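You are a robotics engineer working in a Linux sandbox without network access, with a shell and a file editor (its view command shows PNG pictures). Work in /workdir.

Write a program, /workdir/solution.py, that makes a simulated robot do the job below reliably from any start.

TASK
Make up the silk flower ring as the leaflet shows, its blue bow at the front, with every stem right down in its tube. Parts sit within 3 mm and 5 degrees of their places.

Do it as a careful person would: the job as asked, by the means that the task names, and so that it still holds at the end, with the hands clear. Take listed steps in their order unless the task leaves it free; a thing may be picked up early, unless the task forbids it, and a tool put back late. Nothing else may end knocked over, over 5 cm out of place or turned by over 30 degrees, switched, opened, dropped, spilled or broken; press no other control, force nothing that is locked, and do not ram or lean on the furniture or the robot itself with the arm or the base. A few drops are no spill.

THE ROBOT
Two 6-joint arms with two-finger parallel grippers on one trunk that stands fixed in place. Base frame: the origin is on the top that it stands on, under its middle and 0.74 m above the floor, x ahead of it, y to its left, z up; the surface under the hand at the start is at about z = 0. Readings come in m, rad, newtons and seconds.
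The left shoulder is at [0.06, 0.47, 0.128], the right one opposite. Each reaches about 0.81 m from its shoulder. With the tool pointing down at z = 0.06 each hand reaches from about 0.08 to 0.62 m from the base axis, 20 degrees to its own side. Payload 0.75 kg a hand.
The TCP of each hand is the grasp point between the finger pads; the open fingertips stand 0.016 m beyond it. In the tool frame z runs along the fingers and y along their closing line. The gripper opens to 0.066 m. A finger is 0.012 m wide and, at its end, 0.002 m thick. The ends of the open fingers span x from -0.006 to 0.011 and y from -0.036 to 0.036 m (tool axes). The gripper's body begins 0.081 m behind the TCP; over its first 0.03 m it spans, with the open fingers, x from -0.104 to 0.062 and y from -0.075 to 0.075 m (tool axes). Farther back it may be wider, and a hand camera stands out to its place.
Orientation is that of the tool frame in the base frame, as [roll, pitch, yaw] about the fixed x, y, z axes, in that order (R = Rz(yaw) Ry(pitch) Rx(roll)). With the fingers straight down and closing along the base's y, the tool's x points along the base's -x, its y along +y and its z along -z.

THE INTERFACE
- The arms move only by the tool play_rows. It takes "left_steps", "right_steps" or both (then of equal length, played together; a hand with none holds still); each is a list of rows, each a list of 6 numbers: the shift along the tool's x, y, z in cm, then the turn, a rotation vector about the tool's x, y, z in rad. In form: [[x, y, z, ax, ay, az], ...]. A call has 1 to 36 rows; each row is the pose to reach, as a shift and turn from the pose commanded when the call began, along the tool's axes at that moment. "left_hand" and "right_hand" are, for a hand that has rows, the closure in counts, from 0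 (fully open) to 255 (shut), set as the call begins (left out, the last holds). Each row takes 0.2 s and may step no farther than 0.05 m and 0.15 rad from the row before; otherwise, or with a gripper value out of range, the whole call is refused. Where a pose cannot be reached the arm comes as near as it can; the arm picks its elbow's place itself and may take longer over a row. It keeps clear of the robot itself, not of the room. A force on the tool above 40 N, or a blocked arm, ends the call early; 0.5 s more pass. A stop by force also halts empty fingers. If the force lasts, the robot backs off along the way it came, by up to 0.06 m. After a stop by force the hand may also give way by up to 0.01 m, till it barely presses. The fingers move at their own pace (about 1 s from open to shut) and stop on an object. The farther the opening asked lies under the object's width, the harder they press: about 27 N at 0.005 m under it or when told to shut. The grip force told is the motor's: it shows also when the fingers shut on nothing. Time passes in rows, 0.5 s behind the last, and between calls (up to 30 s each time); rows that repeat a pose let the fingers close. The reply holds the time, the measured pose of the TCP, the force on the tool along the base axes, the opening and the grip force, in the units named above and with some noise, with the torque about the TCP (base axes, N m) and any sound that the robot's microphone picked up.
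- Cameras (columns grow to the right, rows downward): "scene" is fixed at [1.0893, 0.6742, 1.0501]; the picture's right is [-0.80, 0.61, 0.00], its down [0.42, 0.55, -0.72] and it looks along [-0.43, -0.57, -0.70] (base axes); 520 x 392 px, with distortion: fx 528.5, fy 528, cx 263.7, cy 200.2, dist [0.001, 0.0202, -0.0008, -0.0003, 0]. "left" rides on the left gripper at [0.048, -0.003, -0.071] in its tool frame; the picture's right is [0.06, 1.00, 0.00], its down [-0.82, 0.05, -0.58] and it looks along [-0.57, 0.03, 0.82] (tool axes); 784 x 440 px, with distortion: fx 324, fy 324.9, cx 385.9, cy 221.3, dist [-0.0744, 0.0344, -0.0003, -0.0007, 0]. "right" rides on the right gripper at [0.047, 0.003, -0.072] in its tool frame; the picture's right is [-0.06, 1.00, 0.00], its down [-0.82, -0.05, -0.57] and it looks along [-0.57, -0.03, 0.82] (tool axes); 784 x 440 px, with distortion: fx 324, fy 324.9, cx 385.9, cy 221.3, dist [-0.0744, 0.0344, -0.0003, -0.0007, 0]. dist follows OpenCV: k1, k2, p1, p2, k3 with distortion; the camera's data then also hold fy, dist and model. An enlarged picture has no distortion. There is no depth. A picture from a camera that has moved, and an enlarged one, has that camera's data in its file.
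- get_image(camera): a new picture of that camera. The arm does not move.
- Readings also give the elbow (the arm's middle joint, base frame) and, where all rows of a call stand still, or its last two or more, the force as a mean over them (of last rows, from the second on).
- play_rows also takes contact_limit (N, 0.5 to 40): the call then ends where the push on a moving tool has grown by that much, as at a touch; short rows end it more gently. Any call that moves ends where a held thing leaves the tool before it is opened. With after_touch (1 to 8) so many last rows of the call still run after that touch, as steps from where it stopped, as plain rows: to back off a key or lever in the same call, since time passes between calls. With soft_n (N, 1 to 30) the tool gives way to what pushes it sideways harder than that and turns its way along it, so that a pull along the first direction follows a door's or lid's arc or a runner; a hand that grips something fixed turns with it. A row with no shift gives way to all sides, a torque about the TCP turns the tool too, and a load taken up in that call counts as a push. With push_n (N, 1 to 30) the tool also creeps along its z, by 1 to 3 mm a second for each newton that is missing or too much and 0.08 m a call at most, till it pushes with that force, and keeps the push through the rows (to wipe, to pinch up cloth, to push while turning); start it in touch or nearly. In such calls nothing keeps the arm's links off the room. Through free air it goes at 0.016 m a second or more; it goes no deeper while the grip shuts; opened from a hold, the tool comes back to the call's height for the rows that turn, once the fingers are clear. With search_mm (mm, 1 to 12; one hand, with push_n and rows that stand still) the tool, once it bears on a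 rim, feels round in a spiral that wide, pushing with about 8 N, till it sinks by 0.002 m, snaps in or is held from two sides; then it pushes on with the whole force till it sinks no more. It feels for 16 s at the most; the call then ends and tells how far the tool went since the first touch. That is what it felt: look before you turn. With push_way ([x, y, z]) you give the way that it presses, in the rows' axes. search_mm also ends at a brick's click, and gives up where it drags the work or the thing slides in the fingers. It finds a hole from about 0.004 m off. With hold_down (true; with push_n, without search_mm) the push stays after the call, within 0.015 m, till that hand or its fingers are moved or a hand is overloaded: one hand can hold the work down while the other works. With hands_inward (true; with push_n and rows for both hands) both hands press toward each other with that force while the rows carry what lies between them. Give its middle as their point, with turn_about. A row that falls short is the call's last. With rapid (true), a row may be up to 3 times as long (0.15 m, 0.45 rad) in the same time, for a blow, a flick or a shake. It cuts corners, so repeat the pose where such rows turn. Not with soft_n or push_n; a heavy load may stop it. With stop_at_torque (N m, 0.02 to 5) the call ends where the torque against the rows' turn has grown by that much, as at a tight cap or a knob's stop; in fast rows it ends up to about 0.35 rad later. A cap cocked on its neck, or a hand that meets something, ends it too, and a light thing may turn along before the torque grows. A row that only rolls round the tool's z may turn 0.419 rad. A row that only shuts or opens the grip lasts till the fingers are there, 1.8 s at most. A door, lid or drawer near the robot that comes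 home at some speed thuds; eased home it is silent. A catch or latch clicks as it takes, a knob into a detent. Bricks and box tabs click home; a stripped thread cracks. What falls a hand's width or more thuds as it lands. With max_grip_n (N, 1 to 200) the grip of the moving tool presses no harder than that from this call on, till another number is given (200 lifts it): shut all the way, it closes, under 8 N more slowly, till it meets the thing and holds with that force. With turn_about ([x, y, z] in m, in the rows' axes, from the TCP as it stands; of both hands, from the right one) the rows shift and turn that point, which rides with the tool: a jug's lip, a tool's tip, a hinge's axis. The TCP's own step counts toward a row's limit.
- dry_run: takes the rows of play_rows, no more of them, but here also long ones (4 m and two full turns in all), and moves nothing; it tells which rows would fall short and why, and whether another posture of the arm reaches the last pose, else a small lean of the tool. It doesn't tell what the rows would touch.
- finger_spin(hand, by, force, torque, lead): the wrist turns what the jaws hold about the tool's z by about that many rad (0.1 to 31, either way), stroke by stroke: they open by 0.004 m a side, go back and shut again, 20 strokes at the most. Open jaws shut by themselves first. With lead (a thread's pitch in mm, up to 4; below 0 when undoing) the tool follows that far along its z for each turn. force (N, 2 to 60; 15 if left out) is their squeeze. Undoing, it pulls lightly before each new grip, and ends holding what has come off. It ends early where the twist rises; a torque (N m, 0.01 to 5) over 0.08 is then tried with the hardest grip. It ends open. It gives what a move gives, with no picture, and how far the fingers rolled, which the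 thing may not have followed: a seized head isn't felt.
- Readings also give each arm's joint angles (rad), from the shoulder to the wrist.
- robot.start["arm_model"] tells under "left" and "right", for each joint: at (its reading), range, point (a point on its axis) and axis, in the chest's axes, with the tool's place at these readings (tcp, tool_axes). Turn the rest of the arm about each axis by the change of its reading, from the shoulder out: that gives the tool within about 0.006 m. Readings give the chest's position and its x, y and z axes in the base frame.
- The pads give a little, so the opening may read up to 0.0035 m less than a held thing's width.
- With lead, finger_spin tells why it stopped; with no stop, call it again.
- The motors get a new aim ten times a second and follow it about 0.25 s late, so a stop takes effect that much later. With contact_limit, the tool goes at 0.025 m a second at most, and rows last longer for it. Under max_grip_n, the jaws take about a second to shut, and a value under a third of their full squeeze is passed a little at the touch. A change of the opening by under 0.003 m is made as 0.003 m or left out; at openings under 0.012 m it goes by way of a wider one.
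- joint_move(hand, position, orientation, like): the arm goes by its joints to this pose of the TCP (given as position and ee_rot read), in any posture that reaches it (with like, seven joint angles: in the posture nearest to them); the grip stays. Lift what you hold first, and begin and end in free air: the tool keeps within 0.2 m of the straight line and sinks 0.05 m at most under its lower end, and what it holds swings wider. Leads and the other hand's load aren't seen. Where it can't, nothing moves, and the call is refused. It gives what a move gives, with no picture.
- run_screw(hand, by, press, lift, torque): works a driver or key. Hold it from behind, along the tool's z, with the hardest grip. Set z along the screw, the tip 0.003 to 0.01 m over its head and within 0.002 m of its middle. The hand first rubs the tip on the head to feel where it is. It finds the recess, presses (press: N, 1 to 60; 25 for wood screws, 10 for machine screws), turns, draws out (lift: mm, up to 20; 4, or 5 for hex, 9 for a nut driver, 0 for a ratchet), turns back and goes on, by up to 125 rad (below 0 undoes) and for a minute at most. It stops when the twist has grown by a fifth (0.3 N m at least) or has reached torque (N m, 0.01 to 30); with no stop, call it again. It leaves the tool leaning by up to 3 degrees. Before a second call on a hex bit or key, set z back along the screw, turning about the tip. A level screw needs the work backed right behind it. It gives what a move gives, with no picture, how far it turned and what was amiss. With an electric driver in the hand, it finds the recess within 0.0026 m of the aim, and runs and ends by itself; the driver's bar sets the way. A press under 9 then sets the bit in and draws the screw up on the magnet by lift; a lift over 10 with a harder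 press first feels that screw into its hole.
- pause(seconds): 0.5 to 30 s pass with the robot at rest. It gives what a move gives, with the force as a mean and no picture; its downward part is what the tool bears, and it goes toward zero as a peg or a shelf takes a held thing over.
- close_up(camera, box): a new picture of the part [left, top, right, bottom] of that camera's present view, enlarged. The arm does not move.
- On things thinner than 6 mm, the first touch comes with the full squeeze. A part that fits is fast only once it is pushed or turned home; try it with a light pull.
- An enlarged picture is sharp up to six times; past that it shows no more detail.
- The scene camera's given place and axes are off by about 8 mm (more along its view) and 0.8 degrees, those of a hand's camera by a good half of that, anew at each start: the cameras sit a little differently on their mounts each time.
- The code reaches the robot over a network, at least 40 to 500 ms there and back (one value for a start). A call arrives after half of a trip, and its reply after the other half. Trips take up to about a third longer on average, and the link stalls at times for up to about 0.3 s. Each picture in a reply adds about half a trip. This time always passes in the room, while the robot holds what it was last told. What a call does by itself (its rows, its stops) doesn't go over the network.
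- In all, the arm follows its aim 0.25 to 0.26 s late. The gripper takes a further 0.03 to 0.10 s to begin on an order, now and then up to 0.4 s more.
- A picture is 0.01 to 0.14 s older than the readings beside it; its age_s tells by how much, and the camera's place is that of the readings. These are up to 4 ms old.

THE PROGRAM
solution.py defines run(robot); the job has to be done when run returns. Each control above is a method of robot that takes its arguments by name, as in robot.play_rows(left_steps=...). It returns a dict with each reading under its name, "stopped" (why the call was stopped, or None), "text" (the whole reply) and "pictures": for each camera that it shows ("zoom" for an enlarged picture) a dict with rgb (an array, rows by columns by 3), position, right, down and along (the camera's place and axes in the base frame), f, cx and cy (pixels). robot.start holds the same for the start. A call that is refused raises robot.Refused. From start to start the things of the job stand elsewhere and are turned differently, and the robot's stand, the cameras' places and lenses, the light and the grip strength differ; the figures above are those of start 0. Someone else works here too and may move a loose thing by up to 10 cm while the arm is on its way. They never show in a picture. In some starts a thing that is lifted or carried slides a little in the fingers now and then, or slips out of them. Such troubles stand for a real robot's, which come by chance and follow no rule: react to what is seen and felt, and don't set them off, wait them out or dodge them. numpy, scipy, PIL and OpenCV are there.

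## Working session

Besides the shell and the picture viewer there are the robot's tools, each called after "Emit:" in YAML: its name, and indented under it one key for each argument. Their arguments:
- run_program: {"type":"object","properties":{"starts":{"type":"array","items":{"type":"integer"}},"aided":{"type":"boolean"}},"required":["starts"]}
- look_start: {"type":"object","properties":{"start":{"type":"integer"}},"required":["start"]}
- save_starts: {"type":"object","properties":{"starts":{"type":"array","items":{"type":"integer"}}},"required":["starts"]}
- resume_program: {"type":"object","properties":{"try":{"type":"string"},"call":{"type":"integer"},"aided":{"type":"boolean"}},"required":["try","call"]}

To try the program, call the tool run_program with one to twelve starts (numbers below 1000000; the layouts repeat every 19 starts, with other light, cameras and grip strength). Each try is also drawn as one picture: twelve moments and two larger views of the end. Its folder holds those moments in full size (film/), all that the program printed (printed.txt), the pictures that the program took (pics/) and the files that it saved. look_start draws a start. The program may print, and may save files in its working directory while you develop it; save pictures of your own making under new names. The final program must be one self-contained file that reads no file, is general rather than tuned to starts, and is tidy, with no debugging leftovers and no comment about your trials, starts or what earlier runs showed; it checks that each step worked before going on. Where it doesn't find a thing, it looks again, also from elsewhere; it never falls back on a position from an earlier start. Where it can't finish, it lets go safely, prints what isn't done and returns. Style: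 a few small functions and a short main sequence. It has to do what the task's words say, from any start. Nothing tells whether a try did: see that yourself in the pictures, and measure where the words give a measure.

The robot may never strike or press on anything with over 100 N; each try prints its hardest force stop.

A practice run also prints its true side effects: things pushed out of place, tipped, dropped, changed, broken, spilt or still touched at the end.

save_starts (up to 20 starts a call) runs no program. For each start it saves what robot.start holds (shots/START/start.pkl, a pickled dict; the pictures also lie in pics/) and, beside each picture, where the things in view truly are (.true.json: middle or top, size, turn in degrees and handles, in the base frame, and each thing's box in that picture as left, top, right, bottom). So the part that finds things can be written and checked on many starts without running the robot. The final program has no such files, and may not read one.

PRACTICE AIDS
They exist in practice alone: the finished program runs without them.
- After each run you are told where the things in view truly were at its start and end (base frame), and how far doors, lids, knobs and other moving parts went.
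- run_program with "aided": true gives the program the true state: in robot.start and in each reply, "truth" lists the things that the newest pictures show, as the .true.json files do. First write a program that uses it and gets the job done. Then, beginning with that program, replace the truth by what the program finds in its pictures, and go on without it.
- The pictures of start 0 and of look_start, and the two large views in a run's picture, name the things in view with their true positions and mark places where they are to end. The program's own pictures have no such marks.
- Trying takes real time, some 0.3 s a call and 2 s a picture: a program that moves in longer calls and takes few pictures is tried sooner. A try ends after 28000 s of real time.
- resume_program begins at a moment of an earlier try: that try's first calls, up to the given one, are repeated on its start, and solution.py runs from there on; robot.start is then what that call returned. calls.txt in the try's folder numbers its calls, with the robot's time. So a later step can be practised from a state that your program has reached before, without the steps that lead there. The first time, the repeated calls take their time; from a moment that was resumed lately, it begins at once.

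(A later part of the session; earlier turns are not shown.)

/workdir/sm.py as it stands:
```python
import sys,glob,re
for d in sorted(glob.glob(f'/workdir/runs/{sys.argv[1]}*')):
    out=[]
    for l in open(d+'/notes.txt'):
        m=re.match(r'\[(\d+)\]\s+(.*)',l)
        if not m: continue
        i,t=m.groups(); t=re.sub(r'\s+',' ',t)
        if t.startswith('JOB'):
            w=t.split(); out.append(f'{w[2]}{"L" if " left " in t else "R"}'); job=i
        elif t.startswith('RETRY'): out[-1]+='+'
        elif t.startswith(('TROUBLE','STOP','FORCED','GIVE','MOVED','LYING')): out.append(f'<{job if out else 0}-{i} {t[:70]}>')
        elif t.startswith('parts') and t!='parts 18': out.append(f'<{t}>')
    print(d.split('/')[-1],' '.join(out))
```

Emit:
run_program:
  starts: [10001,10002,10003,10004,10005,10006]
  aided: true

```text
start 10001: the program ran to its end; ended at 1111 s after 594 calls; force stops 0; side effects: none; picture: runs/016_start10001/film.png
truly, at the start (base frame, m): flower ring base middle [0.49, -0.035, 0.027], turned 94.0 degrees; silk daisy pick middle [0.46, -0.359, 0.05], turned 89.0 degrees; silk rose pick middle [0.538, 0.18, 0.054], turned 95.0 degrees; silk anemone pick middle [0.431, 0.325, 0.052], turned 95.0 degrees; silk rose pick middle [0.455, -0.436, 0.054], turned 89.0 degrees; silk daisy pick middle [0.372, -0.279, 0.05], turned 89.0 degrees; silk rose pick middle [0.438, 0.251, 0.054], turned 95.0 degrees; silk anemone pick middle [0.548, -0.357, 0.052], turned 89.0 degrees; silk rose pick middle [0.37, -0.357, 0.054], turned 89.0 degrees; eucalyptus sprig middle [0.444, 0.17, 0.054], turned 95.0 degrees; berry sprig middle [0.549, -0.436, 0.055], turned 89.0 degrees; eucalyptus sprig middle [0.365, -0.434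, 0.054], turned 89.0 degrees; berry sprig middle [0.525, 0.335, 0.055], turned 95.0 degrees; eucalyptus sprig middle [0.341, 0.318, 0.054], turned 95.0 degrees; berry sprig middle [0.462, -0.281, 0.055], turned 89.0 degrees; eucalyptus sprig middle [0.527, 0.255, 0.054], turned 95.0 degrees
truly, at the end (base frame, m): flower ring base middle [0.49, -0.035, 0.027], turned 94.0 degrees; silk daisy pick middle [0.415, -0.04, 0.061], turned 170.0 degrees; silk rose pick middle [0.536, 0.019, 0.065], turned 98.0 degrees; silk anemone pick middle [0.483, 0.038, 0.063], turned 116.0 degrees; silk rose pick middle [0.542, -0.083, 0.065], turned 124.0 degrees; silk daisy pick middle [0.561, -0.031, 0.061], turned 129.0 degrees; silk rose pick middle [0.433, 0.013, 0.065], turned 75.0 degrees; silk anemone pick middle [0.494, -0.107, 0.063], turned 101.0 degrees; silk rose pick middle [0.441, -0.089, 0.065], turned 129.0 degrees; eucalyptus sprig middle [0.45, -0.149, 0.064], turned -1.0 degrees; berry sprig middle [0.38, -0.089, 0.065], turned 140.0 degrees; eucalyptus sprig middle [0.602, -0.073, 0.064], turned 48.0 degrees; berry sprig middle [0.596, 0.019, 0.065], turned 138.0 degrees; eucalyptus sprig middle [0.374, 0.003, 0.064], turned 40.0 degrees; berry sprig middle [0.542, -0.143, 0.065], turned 80.0 degrees; eucalyptus sprig middle [0.526, 0.079, 0.064], turned 98.0 degrees
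Looking again: the rose is not between the fingers
Looking again: the eucalyptus sprig is not between the fingers
The flower ring is made up.

start 10002: the program ran to its end; ended at 1104 s after 523 calls; force stops 0; side effects: none; picture: runs/016_start10002/film.png
truly, at the start (base frame, m): flower ring base middle [0.457, -0.033, 0.027], turned 86.0 degrees; silk daisy pick middle [0.476, -0.356, 0.05], turned 92.0 degrees; silk rose pick middle [0.546, 0.168, 0.054], turned 86.0 degrees; silk anemone pick middle [0.463, 0.328, 0.052], turned 86.0 degrees; silk rose pick middle [0.476, -0.433, 0.054], turned 92.0 degrees; silk daisy pick middle [0.383, -0.282, 0.05], turned 92.0 degrees; silk rose pick middle [0.459, 0.254, 0.054], turned 86.0 degrees; silk anemone pick middle [0.564, -0.349, 0.052], turned 92.0 degrees; silk rose pick middle [0.386, -0.36, 0.054], turned 92.0 degrees; eucalyptus sprig middle [0.452, 0.172, 0.054], turned 86.0 degrees; berry sprig middle [0.57, -0.428, 0.055], turned 92.0 degrees; eucalyptus sprig middle [0.386, -0.437, 0.054], turned 92.0 degrees; berry sprig middle [0.556, 0.324, 0.055], turned 86.0 degrees; eucalyptus sprig middle [0.373, 0.334, 0.054], turned 86.0 degrees; berry sprig middle [0.473, -0.279, 0.055], turned 92.0 degrees; eucalyptus sprig middle [0.547, 0.245, 0.054], turned 86.0 degrees
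truly, at the end (base frame, m): flower ring base middle [0.457, -0.033, 0.027], turned 86.0 degrees; silk daisy pick middle [0.529, -0.038, 0.061], turned 136.0 degrees; silk rose pick middle [0.401, -0.083, 0.065], turned 31.0 degrees; silk anemone pick middle [0.463, 0.328, 0.052], turned 86.0 degrees; silk rose pick middle [0.431, -0.417, 0.031], turned 71.0 degrees; silk daisy pick middle [0.383, -0.282, 0.05], turned 92.0 degrees; silk rose pick middle [0.51, 0.014, 0.065], turned 86.0 degrees; silk anemone pick middle [0.451, -0.107, 0.063], turned 78.0 degrees; silk rose pick middle [0.503, -0.089, 0.065], turned 116.0 degrees; eucalyptus sprig middle [0.452, 0.172, 0.054], turned 86.0 degrees; berry sprig middle [0.57, -0.428, 0.055], turned 92.0 degrees; eucalyptus sprig middle [0.386, -0.437, 0.054], turned 92.0 degrees; berry sprig middle [0.556, 0.324, 0.055], turned 86.0 degrees; eucalyptus sprig middle [0.372, 0.334, 0.054], turned 86.0 degrees; berry sprig middle [0.473, -0.279, 0.055], turned 92.0 degrees; eucalyptus sprig middle [0.547, 0.245, 0.054], turned 86.0 degrees
Looking again: the rose is not between the fingers
Looking again: no rose can be taken to its place
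Looking again: no rose can be taken to its place
Looking again: no rose can be taken to its place
Looking again: no rose can be taken to its place
Looking again: no rose can be taken to its place
Looking again: no rose can be taken to its place
Giving up: the rose cannot be got into its place
Not in place: rose (place 3), anemone (place 2), daisy (place 4), berry sprig (place 8), eucalyptus sprig (place 15), berry sprig (place 14), eucalyptus sprig (place 9), berry sprig (place 10), eucalyptus sprig (place 13), eucalyptus sprig (place 11), berry sprig (place 12), candle (place 17)

start 10003: the program ran to its end; ended at 2336 s after 1146 calls; force stops 0; side effects: none; picture: runs/016_start10003/film.png
truly, at the start (base frame, m): flower ring base middle [0.5, -0.05, 0.027], turned 82.0 degrees; silk daisy pick middle [0.47, -0.356, 0.05], turned 96.0 degrees; silk rose pick middle [0.554, 0.17, 0.054], turned 89.0 degrees; silk anemone pick middle [0.462, 0.325, 0.052], turned 89.0 degrees; silk rose pick middle [0.475, -0.432, 0.054], turned 96.0 degrees; silk daisy pick middle [0.372, -0.287, 0.05], turned 96.0 degrees; silk rose pick middle [0.462, 0.25, 0.054], turned 89.0 degrees; silk anemone pick middle [0.557, -0.342, 0.052], turned 96.0 degrees; silk rose pick middle [0.381, -0.365, 0.054], turned 96.0 degrees; eucalyptus sprig middle [0.46, 0.169, 0.054], turned 89.0 degrees; berry sprig middle [0.569, -0.421, 0.055], turned 96.0 degrees; eucalyptus sprig middle [0.386, -0.442, 0.054], turned 96.0 degrees; berry sprig middle [0.556, 0.326, 0.055], turned 89.0 degrees; eucalyptus sprig middle [0.372, 0.326, 0.054], turned 89.0 degrees; berry sprig middle [0.462, -0.278, 0.055], turned 96.0 degrees; eucalyptus sprig middle [0.551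, 0.246, 0.054], turned 89.0 degrees
truly, at the end (base frame, m): flower ring base middle [0.5, -0.05, 0.027], turned 82.0 degrees; silk daisy pick middle [0.424, -0.038, 0.061], turned 160.0 degrees; silk rose pick middle [0.454, 0.008, 0.065], turned 87.0 degrees; silk anemone pick middle [0.508, 0.024, 0.063], turned 110.0 degrees; silk rose pick middle [0.54, -0.108, 0.065], turned 128.0 degrees; silk daisy pick middle [0.569, -0.06, 0.061], turned 141.0 degrees; silk rose pick middle [0.556, -0.006, 0.065], turned 104.0 degrees; silk anemone pick middle [0.487, -0.122, 0.063], turned 75.0 degrees; silk rose pick middle [0.439, -0.095, 0.065], turned -162.0 degrees; eucalyptus sprig middle [0.558, 0.054, 0.064], turned 103.0 degrees; berry sprig middle [0.527, -0.167, 0.065], turned 114.0 degrees; eucalyptus sprig middle [0.6, -0.111, 0.064], turned 90.0 degrees; berry sprig middle [0.614, -0.02, 0.065], turned 119.0 degrees; eucalyptus sprig middle [0.394, 0.012, 0.064], turned 49.0 degrees; berry sprig middle [0.467, 0.067, 0.065], turned -20.0 degrees; eucalyptus sprig middle [0.435, -0.153, 0.064], turned -10.0 degrees
Looking again: the rose is not between the fingers
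Looking again: the berry sprig is not between the fingers
Looking again: stopped in row 4 (right hand): the arm was blocked; the commanded pose is now the measured one
Looking again: no berry sprig can be taken to its place
Looking again: no berry sprig can be taken to its place
Looking again: no berry sprig can be taken to its place
Looking again: no berry sprig can be taken to its place
Looking again: no berry sprig can be taken to its place
Looking again: no berry sprig can be taken to its place
Giving up: the berry sprig cannot be got into its place
Not in place: berry sprig (place 12), candle (place 17)

start 10004: the program ran to its end; ended at 1250 s after 515 calls; force stops 0; side effects: none; picture: runs/016_start10004/film.png
truly, at the start (base frame, m): flower ring base middle [0.457, -0.05, 0.027], turned 102.0 degrees; silk daisy pick middle [0.469, -0.361, 0.05], turned 92.0 degrees; silk rose pick middle [0.553, 0.167, 0.054], turned 92.0 degrees; silk anemone pick middle [0.454, 0.318, 0.052], turned 92.0 degrees; silk rose pick middle [0.469, -0.438, 0.054], turned 92.0 degrees; silk daisy pick middle [0.377, -0.286, 0.05], turned 92.0 degrees; silk rose pick middle [0.458, 0.243, 0.054], turned 92.0 degrees; silk anemone pick middle [0.558, -0.354, 0.052], turned 92.0 degrees; silk rose pick middle [0.38, -0.364, 0.054], turned 92.0 degrees; eucalyptus sprig middle [0.459, 0.162, 0.054], turned 92.0 degrees; berry sprig middle [0.563, -0.433, 0.055], turned 92.0 degrees; eucalyptus sprig middle [0.379, -0.441, 0.054], turned 92.0 degrees; berry sprig middle [0.548, 0.323, 0.055], turned 92.0 degrees; eucalyptus sprig middle [0.364, 0.315, 0.054], turned 92.0 degrees; berry sprig middle [0.467, -0.283, 0.055], turned 92.0 degrees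; eucalyptus sprig middle [0.546, 0.243, 0.054], turned 92.0 degrees
truly, at the end (base frame, m): flower ring base middle [0.457, -0.05, 0.027], turned 102.0 degrees; silk daisy pick middle [0.526, -0.036, 0.061], turned 136.0 degrees; silk rose pick middle [0.494, 0.012, 0.065], turned 92.0 degrees; silk anemone pick middle [0.454, 0.318, 0.052], turned 92.0 degrees; silk rose pick middle [0.515, -0.091, 0.065], turned 142.0 degrees; silk daisy pick middle [0.377, -0.286, 0.05], turned 92.0 degrees; silk rose pick middle [0.414, -0.11, 0.065], turned 94.0 degrees; silk anemone pick middle [0.47, -0.123, 0.063], turned 105.0 degrees; silk rose pick middle [0.426, -0.097, 0.039], turned -130.0 degrees; eucalyptus sprig middle [0.459, 0.162, 0.054], turned 92.0 degrees; berry sprig middle [0.563, -0.433, 0.055], turned 92.0 degrees; eucalyptus sprig middle [0.379, -0.441, 0.054], turned 92.0 degrees; berry sprig middle [0.548, 0.323, 0.055], turned 92.0 degrees; eucalyptus sprig middle [0.364, 0.315, 0.054], turned 92.0 degrees; berry sprig middle [0.467, -0.283, 0.055], turned 92.0 degrees; eucalyptus sprig middle [0.546, 0.243, 0.054], turned 92.0 degrees
Looking again: the rose is not between the fingers
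Looking again: no rose can be taken to its place
Looking again: no rose can be taken to its place
Looking again: no rose can be taken to its place
Looking again: no rose can be taken to its place
Looking again: no rose can be taken to its place
Looking again: no rose can be taken to its place
Giving up: the rose cannot be got into its place
Not in place: rose (place 3), anemone (place 2), daisy (place 4), berry sprig (place 8), eucalyptus sprig (place 15), berry sprig (place 14), eucalyptus sprig (place 9), berry sprig (place 10), eucalyptus sprig (place 13), eucalyptus sprig (place 11), berry sprig (place 12), candle (place 17)

start 10005: the program ran to its end; ended at 1795 s after 942 calls; force stops 0; side effects: none; picture: runs/016_start10005/film.png
truly, at the start (base frame, m): flower ring base middle [0.447, -0.062, 0.027], turned 88.0 degrees; silk daisy pick middle [0.459, -0.352, 0.05], turned 90.0 degrees; silk rose pick middle [0.538, 0.183, 0.054], turned 93.0 degrees; silk anemone pick middle [0.435, 0.331, 0.052], turned 93.0 degrees; silk rose pick middle [0.456, -0.429, 0.054], turned 90.0 degrees; silk daisy pick middle [0.369, -0.274, 0.05], turned 90.0 degrees; silk rose pick middle [0.441, 0.256, 0.054], turned 93.0 degrees; silk anemone pick middle [0.547, -0.348, 0.052], turned 90.0 degrees; silk rose pick middle [0.369, -0.352, 0.054], turned 90.0 degrees; eucalyptus sprig middle [0.444, 0.175, 0.054], turned 93.0 degrees; berry sprig middle [0.55, -0.427, 0.055], turned 90.0 degrees; eucalyptus sprig middle [0.366, -0.429, 0.054], turned 90.0 degrees; berry sprig middle [0.529, 0.338, 0.055], turned 93.0 degrees; eucalyptus sprig middle [0.345, 0.326, 0.054], turned 93.0 degrees; berry sprig middle [0.459, -0.274, 0.055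], turned 90.0 degrees; eucalyptus sprig middle [0.53, 0.258, 0.054], turned 93.0 degrees
truly, at the end (base frame, m): flower ring base middle [0.447, -0.062, 0.027], turned 88.0 degrees; silk daisy pick middle [0.372, -0.058, 0.061], turned 157.0 degrees; silk rose pick middle [0.498, -0.011, 0.065], turned 91.0 degrees; silk anemone pick middle [0.449, 0.01, 0.063], turned 108.0 degrees; silk rose pick middle [0.495, -0.115, 0.065], turned 118.0 degrees; silk daisy pick middle [0.518, -0.065, 0.061], turned 84.0 degrees; silk rose pick middle [0.396, -0.009, 0.065], turned 82.0 degrees; silk anemone pick middle [0.443, -0.136, 0.063], turned 88.0 degrees; silk rose pick middle [0.39, -0.112, 0.065], turned 130.0 degrees; eucalyptus sprig middle [0.554, -0.113, 0.064], turned 47.0 degrees; berry sprig middle [0.549, -0.428, 0.055], turned 90.0 degrees; eucalyptus sprig middle [0.265, -0.481, 0.045], turned 144.0 degrees; berry sprig middle [0.558, -0.021, 0.065], turned 128.0 degrees; eucalyptus sprig middle [0.394, -0.171, 0.064], turned -15.0 degrees; berry sprig middle [0.486, -0.176, 0.065], turned 80.0 degrees; eucalyptus sprig middle [0.495, 0.047, 0.064], turned 87.0 degrees
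Looking again: the rose is not between the fingers
Looking again: the eucalyptus sprig is not between the fingers
Looking again: no eucalyptus sprig can be taken to its place
Looking again: no eucalyptus sprig can be taken to its place
Looking again: no eucalyptus sprig can be taken to its place
Looking again: no eucalyptus sprig can be taken to its place
Looking again: no eucalyptus sprig can be taken to its place
Looking again: no eucalyptus sprig can be taken to its place
Giving up: the eucalyptus sprig cannot be got into its place
Not in place: eucalyptus sprig (place 11), berry sprig (place 12), candle (place 17)

start 10006: the program ran to its end; ended at 1285 s after 523 calls; force stops 0; side effects: none; picture: runs/016_start10006/film.png
truly, at the start (base frame, m): flower ring base middle [0.479, -0.04, 0.027], turned 84.0 degrees; silk daisy pick middle [0.47, -0.356, 0.05], turned 79.0 degrees; silk rose pick middle [0.539, 0.163, 0.054], turned 88.0 degrees; silk anemone pick middle [0.451, 0.32, 0.052], turned 88.0 degrees; silk rose pick middle [0.453, -0.431, 0.054], turned 79.0 degrees; silk daisy pick middle [0.396, -0.262, 0.05], turned 79.0 degrees; silk rose pick middle [0.449, 0.245, 0.054], turned 88.0 degrees; silk anemone pick middle [0.558, -0.369, 0.052], turned 79.0 degrees; silk rose pick middle [0.382, -0.339, 0.054], turned 79.0 degrees; eucalyptus sprig middle [0.445, 0.164, 0.054], turned 88.0 degrees; berry sprig middle [0.546, -0.447, 0.055], turned 79.0 degrees; eucalyptus sprig middle [0.364, -0.414, 0.054], turned 79.0 degrees; berry sprig middle [0.545, 0.319, 0.055], turned 88.0 degrees; eucalyptus sprig middle [0.361, 0.323, 0.054], turned 88.0 degrees; berry sprig middle [0.485, -0.28, 0.055], turned 79.0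 degrees; eucalyptus sprig middle [0.538, 0.239, 0.054], turned 88.0 degrees
truly, at the end (base frame, m): flower ring base middle [0.479, -0.04, 0.027], turned 84.0 degrees; silk daisy pick middle [0.47, -0.356, 0.05], turned 79.0 degrees; silk rose pick middle [0.419, -0.086, 0.065], turned 33.0 degrees; silk anemone pick middle [0.451, 0.32, 0.052], turned 88.0 degrees; silk rose pick middle [0.523, -0.095, 0.065], turned 112.0 degrees; silk daisy pick middle [0.55, -0.046, 0.061], turned 73.0 degrees; silk rose pick middle [0.532, 0.005, 0.065], turned 103.0 degrees; silk anemone pick middle [0.47, -0.113, 0.063], turned 79.0 degrees; silk rose pick middle [0.318, -0.24, 0.019], turned -132.0 degrees; eucalyptus sprig middle [0.445, 0.164, 0.054], turned 88.0 degrees; berry sprig middle [0.546, -0.447, 0.055], turned 79.0 degrees; eucalyptus sprig middle [0.364, -0.414, 0.054], turned 79.0 degrees; berry sprig middle [0.545, 0.319, 0.055], turned 88.0 degrees; eucalyptus sprig middle [0.361, 0.323, 0.054], turned 88.0 degrees; berry sprig middle [0.485, -0.28, 0.055], turned 79.0 degrees; eucalyptus sprig middle [0.538, 0.239, 0.054], turned 88.0 degrees
Looking again: the rose is not between the fingers
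Looking again: no rose can be taken to its place
Looking again: no rose can be taken to its place
Looking again: no rose can be taken to its place
Looking again: no rose can be taken to its place
Looking again: no rose can be taken to its place
Looking again: no rose can be taken to its place
Giving up: the rose cannot be got into its place
Not in place: rose (place 3), anemone (place 2), daisy (place 4), berry sprig (place 8), eucalyptus sprig (place 15), berry sprig (place 14), eucalyptus sprig (place 9), berry sprig (place 10), eucalyptus sprig (place 13), eucalyptus sprig (place 11), berry sprig (place 12), candle (place 17)
```

```bash
cd /workdir; python3 sm.py 016 | cut -c1-700; for s in 10002 10006 10005; do echo == $s; grep -n -A200 FORCED runs/016_start$s/notes.txt | grep -E "FORCED|fallen\? [^c]|parts|JOB|TROUBLE|shown" | cut -c1-170 | head -24; done
```

```text
016_start10001 16R 0R 7R <186-195 FORCED 0 rose> <186-202 TROUBLE the rose is not between the fingers> 7R 5R 6R 1L 3L 2L 4R 8L 15R <634-643 FORCED 1 eucalyptus sprig> <634-651 TROUBLE the eucalyptus sprig is not between the fingers> 15R 14R 9L 10L 11L 13R 11L 12R 17L
016_start10002 16R 0R 7R <188-197 FORCED 0 rose> <188-204 TROUBLE the rose is not between the fingers> <parts 17> 7R 5L 6R 1L <450-499 TROUBLE no rose can be taken to its place> <parts 17> <450-592 TROUBLE no rose can be taken to its place> <parts 17> <450-685 TROUBLE no rose can be taken to its place> <parts 17> <450-778 TROUBLE no rose can be taken to its place> <parts 17> <450-871 TROUBLE no rose can be taken to its place> <parts 17> <450-964 TROUBLE no rose can be taken to its place> <parts 17> <450-1057 GIVE UP the rose cannot be got into its place>
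016_start10003 16R 0R 7R 5R <232-241 FORCED 2 rose> <232-249 TROUBLE the rose is not between the fingers> <parts 17> 5L 6R 1L 3L 2L 4R 8L 15R 14R 9L 10L <824-833 FORCED 0 berry sprig> <824-840 TROUBLE the berry sprig is not between the fingers> <parts 17> <parts 17> <parts 17> 10R <974-995 STOP play_rows stopped in row 4 (right hand): the arm was blocked; the> <974-1004 TROUBLE stopped in row 4 (right hand): the arm was blocked; the comman> <parts 16> <parts 17> <parts 17> 10R++ 11L 13R+++ 11L <1454-1503 TROUBLE no berry sprig can be taken to its place> <parts 17> <parts 17> <parts 17> <1454-1637 TROUBLE no berry sprig can be taken to its place> <parts 17> <parts 17> <parts 17> <1454-1771 TR
016_start10004 16R 0R 7R 5R <232-241 FORCED 2 rose> <232-249 TROUBLE the rose is not between the fingers> <parts 17> 5L 6R 1L <440-487 TROUBLE no rose can be taken to its place> <parts 17> <440-580 TROUBLE no rose can be taken to its place> <parts 17> <440-673 TROUBLE no rose can be taken to its place> <parts 17> <440-766 TROUBLE no rose can be taken to its place> <parts 17> <440-859 TROUBLE no rose can be taken to its place> <parts 17> <440-952 TROUBLE no rose can be taken to its place> <parts 17> <440-1045 GIVE UP the rose cannot be got into its place>
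016_start10005 16R 0R 7R <188-198 FORCED 0 rose> <188-205 TROUBLE the rose is not between the fingers> 7R 5R 6R 1L 3L 2L 4R 8L 15R <637-647 FORCED 1 eucalyptus sprig> <637-655 TROUBLE the eucalyptus sprig is not between the fingers> <parts 17> <parts 17> <parts 17> 15R 14R 9L 10L 11L 13R <1037-1087 TROUBLE no eucalyptus sprig can be taken to its place> <parts 17> <parts 17> <parts 17> <1037-1221 TROUBLE no eucalyptus sprig can be taken to its place> <parts 17> <parts 17> <parts 17> <1037-1355 TROUBLE no eucalyptus sprig can be taken to its place> <parts 17> <parts 17> <parts 17> <1037-1489 TROUBLE no eucalyptus sprig can be taken to its place> <parts 17> <parts 17> <parts 17> <1037-1623 TROU
016_start10006 16R 0R 7R 5R <238-247 FORCED 2 rose> <238-255 TROUBLE the rose is not between the fingers> <parts 17> 5L 6R 1L <446-495 TROUBLE no rose can be taken to its place> <parts 17> <446-588 TROUBLE no rose can be taken to its place> <parts 17> <446-681 TROUBLE no rose can be taken to its place> <parts 17> <446-774 TROUBLE no rose can be taken to its place> <parts 17> <446-867 TROUBLE no rose can be taken to its place> <parts 17> <446-960 TROUBLE no rose can be taken to its place> <parts 17> <446-1053 GIVE UP the rose cannot be got into its place>
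== 10002
55:[197] FORCED 0 rose
57-[204] TROUBLE the rose is not between the fingers
59-[256]    shown [ 77   0   0   0  43   0   0   0   0   0   0   0   0   0   0   0 100   0]
60-[256] parts 17
61-[297]    shown [ 73   0   0   0   2   0   0   0   0   0   0   0   0   0   0   0 100   0]
62-[297]    fallen? rose [533.94 158.33  88.13] [0.05 0.02 1.  ] [15, 17, 17, 17]
63-[297]    fallen? rose [442.63 242.    89.49] [-0.01  0.08  1.  ] [12, 13, 13, 17]
64-[297]    fallen? rose [ 399.66 -420.98   28.4 ] [-0.97  0.22 -0.09] [25, 25, 25, 25]
65-[297]    fallen? rose [ 384.76 -375.22   89.04] [ 0.04 -0.08  1.  ] [7, 12, 14, 18]
66-[297] parts 18
67-[297] JOB 7 7 rose right 15 0.13 [ 384.76 -375.22   10.04]
88-[347] JOB 5 5 rose left 30 0.99 [533.92 158.39   9.22]
109-[394] JOB 6 6 anemone right 20 0.93 [ 558.75 -359.79    9.78]
129-[450] JOB 1 1 rose left 25 0.45 [442.63 242.    10.49]
150-[499] TROUBLE no rose can be taken to its place
152-[551]    shown [ 76  99   0   0  40  99  86  98   0   0   0   0   0   0   0   0 100   0]
153-[551] parts 17
154-[592]    shown [ 70  99   0   0   1  98  84  97   0   0   0   0   0   0   0   0 100   0]
155-[592]    fallen? rose [500.59   1.5   98.71] [-0.   -0.03  1.  ] [11, 11, 12, 12]
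156-[592]    fallen? rose [ 493.88 -102.05   98.74] [-0.01 -0.03  1.  ] [12, 13, 13, 13]
157-[592]    fallen? rose [393.93 -96.62  98.48] [ 0.   -0.01  1.  ] [12, 13, 13, 13]
158-[592]    fallen? rose [ 399.73 -421.33   29.02] [-0.97  0.22 -0.08] [25, 25, 25, 25]
159-[592] parts 18
160-[592] TROUBLE no rose can be taken to its place
== 10006
76:[247] FORCED 2 rose
78-[255] TROUBLE the rose is not between the fingers
80-[307]    shown [ 66   0   0   0  67   0   0 100   0   0   0   0   0   0   0   0 100   0]
81-[307] parts 17
82-[348]    shown [ 66   0   0   0  13   0   0  99   0   0   0   0   0   0   0   0 100   0]
83-[348]    fallen? rose [523.84 -91.69  98.35] [0.01 0.01 1.  ] [11, 11, 12, 13]
84-[348]    fallen? rose [537.34 165.05  87.75] [0.05 0.03 1.  ] [16, 16, 16, 18]
85-[348]    fallen? rose [444.69 248.35  89.37] [-0.04  0.09  0.99] [10, 13, 13, 14]
86-[348]    fallen? rose [ 294.58 -218.46   21.35] [-0.75  0.66 -0.  ] [25, 25, 25, 25]
87-[348] parts 18
88-[348] JOB 5 5 rose left 30 1. [537.43 164.94   8.55]
109-[398] JOB 6 6 anemone right 20 1.03 [ 562.36 -365.03    9.57]
130-[446] JOB 1 1 rose left 30 1.2 [444.7  248.25  10.18]
151-[495] TROUBLE no rose can be taken to its place
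153-[547]    shown [ 67  99   0   0  34 100  90 100   0   0   0   0   0   0   0   0 100   0]
154-[547] parts 17
155-[588]    shown [ 65  99   0   0  16 100  85 100   0   0   0   0   0   0   0   0 100   0]
156-[588]    fallen? rose [530.47   6.34  98.56] [-0.02 -0.05  1.  ] [11, 11, 12, 12]
157-[588]    fallen? rose [524.01 -91.62  98.45] [0.03 0.02 1.  ] [10, 11, 11, 11]
158-[588]    fallen? rose [419.44 -83.74  98.42] [0.02 0.01 1.  ] [12, 12, 15, 15]
159-[588]    fallen? rose [ 294.88 -218.52   21.53] [-0.75  0.66 -0.  ] [25, 25, 25, 25]
160-[588] parts 18
161-[588] TROUBLE no rose can be taken to its place
163-[640]    shown [ 67 100   0   0  34 100  91  99   0   0   0   0   0   0   0   0 100   0]
== 10005
55:[198] FORCED 0 rose
57-[205] TROUBLE the rose is not between the fingers
59-[257]    shown [ 81   0   0   0  43   0   0   0   0   0   0   0   0   0   0   0 100   0]
60-[257] parts 18
61-[257] JOB 7 7 rose right 20 0. [ 431.13 -417.41    9.83]
82-[305] JOB 5 5 rose right 20 0.14 [ 351.3  -343.16   10.92]
103-[354] JOB 6 6 anemone right 20 1.03 [ 529.24 -336.45   10.51]
124-[400] JOB 1 1 rose left 30 0.79 [523.4  193.22   8.22]
145-[447] JOB 3 3 rose left 20 0.12 [423.04 267.31   9.29]
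166-[497] JOB 2 2 anemone left 20 1. [417.7  339.13   9.17]
187-[544] JOB 4 4 daisy right 20 0.44 [ 441.76 -343.07    9.24]
208-[591] JOB 8 8 berry sprig left 55 8.92 [513.4  348.52  11.23]
229-[637] JOB 15 15 eucalyptus sprig right 30 0.85 [ 346.58 -418.89    8.88]
233:[647] FORCED 1 eucalyptus sprig
235-[655] TROUBLE the eucalyptus sprig is not between the fingers
237-[707]    shown [ 83  99  87  99  79  99  86 100  97   0   0   0   0   0   0   0  64   0]
238-[707] parts 17
239-[748]    shown [79 99 86 98 69 95 84 99 97  0  0  0  0  0  0  0 59  0]
240-[748]    fallen? eucalyptus sprig [511.05 267.35  87.29] [-0.07 -0.04  1.  ] [15, 16, 17, 17]
241-[748]    fallen? eucalyptus sprig [426.23 183.38  86.63] [-0.05 -0.08  1.  ] [15, 15, 15, 16]
242-[748]    fallen? eucalyptus sprig [327.77 334.76  87.12] [-0.08 -0.04  1.  ] [9, 13, 15, 17]
243-[748]    fallen? eucalyptus sprig [ 247.28 -470.14   12.59] [ 0.13  0.93 -0.35] [2, 2, 9, 23]
244-[748] parts 17
245-[789]    shown [76 99 87 99 72 96 82 99 97  0  0  0  0  0  0  0 62  0]
```

```bash
cd /workdir && grep -n -A400 "FORCED 0" runs/016_start10003/notes.txt | grep -vE "reg|fallen\? candle|worth|track" | cut -c1-170 | head -90; grep -n -A60 "FORCED 2" runs/016_start10003/notes.txt | grep -vE "reg|fallen\? candle|worth|track" | cut -c1-170 | head -12;  grep -n -A60 "FORCED 1" runs/016_start10001/notes.txt | grep -vE "reg|fallen\? candle|worth|track" | cut -c1-170 | head -12
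```

```text
302:[833] FORCED 0 berry sprig
304-[840] TROUBLE the berry sprig is not between the fingers
306-[892]    shown [ 83 100  97 100  75  99  92 100  98  96   0   0   0   0  92  53  70   0]
307-[892] parts 17
308-[933]    shown [ 81 100  96  99  65  99  87 100  99  97   0   0   0   0  94  71  64   0]
309-[933]    fallen? berry sprig [ 537.98 -182.63   92.98] [ 0.11 -0.41  0.91] [11, 11, 11, 12]
310-[933]    fallen? berry sprig [ 472.12 -282.84   85.3 ] [ 0.04 -0.07  1.  ] [14, 15, 15, 16]
311-[933]    fallen? berry sprig [633.27 -19.06  94.11] [0.39 0.11 0.91] [12, 12, 12, 13]
312-[933]    fallen? berry sprig [158.88 379.08  22.42] [0.86 0.49 0.16] [0, 2, 21, 23]
313-[933] parts 17
314-[974]    shown [ 77  99  94 100  66  99  87  99  98  93   0   0   0   0  94  68  65   0]
315-[974]    fallen? berry sprig [ 538.   -182.44   93.25] [ 0.1  -0.4   0.91] [11, 11, 11, 12]
316-[974]    fallen? berry sprig [ 472.01 -282.97   85.57] [ 0.04 -0.07  1.  ] [14, 15, 15, 16]
317-[974]    fallen? berry sprig [633.19 -19.09  94.14] [0.39 0.12 0.91] [12, 12, 13, 14]
318-[974]    fallen? berry sprig [158.88 379.03  22.19] [0.85 0.51 0.1 ] [0, 2, 21, 23]
319-[974] parts 17
320-[974] JOB 10 10 berry sprig right 50 7.89 [ 472.01 -282.97    9.57]
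322-[980]    shank [17] [0.09 0.25 0.  ] [-0.15  0.71 -0.91]
323-[983]    width 27.8 [-0.12 -0.5   0.21  2.66 -4.07  2.19]
327-[995]    gauge 0.06 [17, 22] [-2.57  1.57  0.07 20.99 37.1  -0.  ] 27.8 [ -8.  -13.   -3.7]
328-[995] STOP play_rows stopped in row 4 (right hand): the arm was blocked; the commanded pose is now the measured one
329-[1004] TROUBLE stopped in row 4 (right hand): the arm was blocked; the commanded pose is now the measured one
331-[1056]    shown [ 80 100  96 100  76  99  91 100  98  97   0   0   0   0  93  56  70   0]
332-[1056] parts 16
333-[1097]    shown [ 79 100  96  99  70  99  87 100  99  96   0   0   0   0  94  70  64   0]
334-[1097]    fallen? berry sprig [ 538.36 -182.37   92.84] [ 0.07 -0.42  0.9 ] [10, 10, 10, 12]
335-[1097]    fallen? berry sprig [633.46 -19.38  94.11] [0.4  0.11 0.91] [11, 11, 12, 12]
336-[1097]    fallen? berry sprig [ 404.34 -172.32   18.29] [-0.95  0.32 -0.03] [25, 25, 25, 25]
337-[1097]    fallen? berry sprig [158.13 378.72  21.26] [0.84 0.54 0.03] [4, 10, 23, 25]
338-[1097] parts 17
339-[1138]    shown [ 75 100  95  99  70  99  86 100  99  95   0   0   0   0  95  69  65   0]
340-[1138]    fallen? berry sprig [ 538.27 -182.18   93.14] [ 0.07 -0.42  0.9 ] [10, 11, 11, 12]
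341-[1138]    fallen? berry sprig [633.25 -19.38  94.19] [0.4  0.1  0.91] [11, 12, 12, 12]
342-[1138]    fallen? berry sprig [ 404.25 -172.33   18.39] [-0.95  0.31 -0.01] [25, 25, 25, 25]
343-[1138]    fallen? berry sprig [157.6  378.59  20.7 ] [ 0.18  0.97 -0.17] [3, 8, 20, 21]
344-[1138] parts 17
345-[1138] JOB 10 10 berry sprig right 60 26.92 [ 476.51 -195.82   18.03]
347-[1144]    shank [17] [0.04 0.11 0.02] [-1.21  0.75 -0.31]
348-[1149]    width 26.9 [-1.58  2.02 -0.5  -8.92 -8.83 -5.69]
352-[1161]    gauge 0.06 [17, 20] [  7.35  -0.04   0.04  -0.59 -33.22  -0.  ] 26.9 [-5.2 -8.6 -2.3]
355-[1169]    gauge 0.01 [17, 25] [ 0.09 -0.16  0.   -4.68  8.5   0.  ] 26.9 [ 7.2 13.5  0. ]
356-[1173]    near [ -0.1   17.35   1.15 -21.6   -0.9   25.26]
359-[1181]    gauge 0.01 [17, 25] [  0.74   0.38   0.01   5.33 -10.89   0.  ] 26.9 [ 4.6 13.3 -1. ]
360-[1181]    in [  0.28  10.54  27.43   3.65 -27.54  11.92] True
361-[1182] RETRY
365-[1194]    gauge 0.06 [17, 20] [  1.58   0.9    0.04  13.51 -27.2    0.  ] 26.9 [ 8.  14.6  3.4]
368-[1202]    gauge 0.01 [17, 24] [ 0.38  0.02  0.    0.61  0.55 -0.  ] 26.9 [ 7.8 14.  -0.5]
369-[1206]    near [ -0.99  14.11   6.27 -16.9   -5.39  22.45]
372-[1214]    gauge 0.01 [17, 24] [ 0.3   0.38  0.    5.21 -2.9   0.  ] 26.9 [ 5.8 13.9 -1.8]
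373-[1214]    in [ -0.43  10.88  22.54   4.03 -10.32  15.25] True
374-[1215] RETRY
378-[1227]    gauge 0.06 [17, 24] [ 0.15  0.44  0.    6.59 -7.66  0.  ] 26.9 [ 9.4 15.4  3.1]
381-[1235]    gauge 0.01 [17, 25] [ 0.35  0.03  0.    0.98 -2.07  0.  ] 26.9 [ 7.2 13.3  0. ]
382-[1236]    near [-0.11  0.55  5.89 -0.45 -2.85  2.68]
385-[1244]    gauge 0.01 [18, 24] [  1.8   -0.25   0.02  -4.23 -24.99  -0.  ] 26.9 [ 6.3 13.8 -1.5]
386-[1244]    in [  0.35   1.08  19.45  -6.98 -20.42   1.7 ] True
387-[1245]    full [ 0.63  1.87  2.99 -0.89 -7.85  0.01] [ 5.9 10.2 -0.8]
390-[1253]    showing [90, 80]
391-[1253]    TRUTH berry sprig [-0.93  1.33 -0.63] 25 [0.013, 0.117] [0.5, -0.05, 0.027] 82.
392-[1253] JOB 13 11 eucalyptus sprig left 15 0.24 [552.1  243.77   9.56]
394-[1259]    shank [8] [0.17 0.94 0.  ] [-0.97  0.18 -0.61]
395-[1261]    width 38.9 [-1.4   0.04 -1.31 -3.93 -3.55 -3.75]
399-[1273]    gauge 0.06 [18, 22] [  3.33   2.99   0.16  54.89 -31.98   0.  ] 38.9 [-0.1 -1.4  3.7]
402-[1281]    gauge 0.01 [19, 24] [  0.2    0.77   0.01 -12.9   -8.8   -0.  ] 38.9 [-0.9  1.   1.8]
403-[1284]    near [-0.23  0.42  6.2  -0.02 -1.05 -0.77]
406-[1292]    gauge 0.01 [20, 19] [  2.14  -0.27   0.05 -17.04 -33.25  -0.  ] 38.9 [-4.4  6.   0.2]
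407-[1292]    in [  0.73  -0.4   17.51 -17.09 -29.27  -1.22] True
408-[1293]    full [ 2.09 -1.08  0.96 -6.41 -7.07 11.12] [-5.2  5.8  3.7]
411-[1301]    showing [99, 89]
412-[1301]    TRUTH eucalyptus sprig [-1.68  1.32 -0.24] 26 [0.013, 0.114] [0.5, -0.05, 0.027] 82.
413-[1301] JOB 13 13 eucalyptus sprig right 15 0.78 [415.87  -1.12  22.98]
415-[1307]    shank [14] [-4.75  3.27 -2.32] [-3.33  1.75 -1.22]
416-[1310]    width 38.4 [ 0.28  0.72  0.99 -5.33 -1.79  4.36]
420-[1322]    gauge 0.06 [20, 25] [  1.15  -1.7    0.06 -39.27  -9.83  -0.  ] 38.4 [6.2 4.2 2. ]
423-[1330]    gauge 0.01 [19, 25] [  0.58  -0.92   0.01 -16.53  -4.01  -0.  ] 38.4 [ 0.7 -0.6  3.2]
424-[1334]    near [-1.77  8.15  9.21 26.53  6.46  2.71]
427-[1342]    gauge 0.01 [18, 22] [  1.22   0.5    0.01   9.35 -12.49   0.  ] 38.4 [-3.3 -1.2  1.4]
428-[1342]    in [-0.99 11.32 21.95 40.22 -8.44  7.85] True
429-[1343] RETRY
433-[1355]    gauge 0.06 [19, 25] [  0.56   1.08   0.01  15.66 -11.82   0.  ] 38.4 [-3.5 -1.5 -2.7]
436-[1363]    gauge 0.01 [19, 25] [  0.65  -1.3    0.02 -25.16  -3.78  -0.  ] 38.4 [ 0.5 -0.6  2.8]
437-[1367]    near [-2.23  6.49  5.8  24.82  9.03  1.27]
440-[1375]    gauge 0.01 [19, 18] [ 0.19 -0.46  0.    8.73  0.94 -0.  ] 38.4 [-0.7 -0.1  2.4]
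441-[1375]    in [-2.55  9.71 19.11 35.86  8.85  6.13] True
442-[1376] RETRY
446-[1388]    gauge 0.06 [19, 25] [-0.83  1.27  0.03 27.59  6.75 -0.  ] 38.4 [-4.5 -2.5 -2.5]
449-[1396]    gauge 0.01 [19, 25] [  0.58  -0.81   0.03 -28.55  -8.19  -0.  ] 38.4 [ 0.4 -0.1  2.8]
450-[1400]    near [-2.64  5.02  4.96 19.25  9.16 -5.41]
453-[1408]    gauge 0.01 [23, 24] [ -9.36   0.99   0.74  24.89 136.71  -0.  ] 38.2 [-4.2 -4.4 12.9]
455-[1412]    gauge 0.01 [24, 24, 25] [ -9.36   1.07   0.83  35.52 142.56  -0.  ] 38.2 [-4.2 -4.4 12.9]
76:[241] FORCED 2 rose
78-[249] TROUBLE the rose is not between the fingers
80-[301]    shown [ 82   0   0   0  63   0   0  99   0   0   0   0   0   0   0   0 100   0]
81-[301] parts 17
82-[342]    shown [ 80   0   0   0   1   0   0  99   0   0   0   0   0   0   0   0 100   0]
83-[342]    fallen? rose [ 547.61 -110.65   98.64] [ 0.01 -0.01  1.  ] [12, 12, 12, 12]
84-[342]    fallen? rose [559.17 168.37  87.59] [0.04 0.04 1.  ] [16, 16, 16, 17]
85-[342]    fallen? rose [464.11 249.18  88.76] [-0.02  0.09  1.  ] [12, 12, 14, 14]
86-[342]    fallen? rose [393.22 -52.61  41.87] [-0.65  0.76  0.03] [23, 24, 25, 25]
87-[342] parts 18
88-[342] JOB 5 5 rose left 50 18.34 [ 442.99 -113.71   37.97]
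90-[348]    shank [16] [0.53 0.44 0.28] [ 1.46 -0.72  0.74]
233:[643] FORCED 1 eucalyptus sprig
235-[651] TROUBLE the eucalyptus sprig is not between the fingers
237-[703]    shown [ 73  99  96 100  95 100  88  97  97   0   0   0   0   0   0   0  62   0]
238-[703] parts 18
239-[703] JOB 15 15 eucalyptus sprig right 50 7.89 [ 349.45 -439.94    9.28]
241-[709]    shank [14] [-0.96  0.04 -0.  ] [-1.03 -0.23 -1.  ]
242-[711]    width 38.5 [-1.03  0.67 -1.53 -2.38 -0.83  1.8 ]
246-[723]    gauge 0.06 [18, 25] [   4.55   -7.44    0.58 -100.15  -71.28   -0.  ] 38.5 [-3.1 -3.7  0. ]
249-[731]    gauge 0.01 [18, 18] [ 0.25  0.14  0.    2.16 -9.81  0.  ] 38.5 [-11.9  -6.1  -2.6]
250-[735]    near [  0.41  -1.4    3.75  -2.87  -7.61 -28.48]
253-[743]    gauge 0.01 [18, 19] [-0.06  0.07  0.01 -1.86 13.22  0.  ] 38.5 [16.9  8.6 -0.2]
254-[743]    in [-0.88 -0.37 16.2  -1.64 18.34 -4.44] True
```

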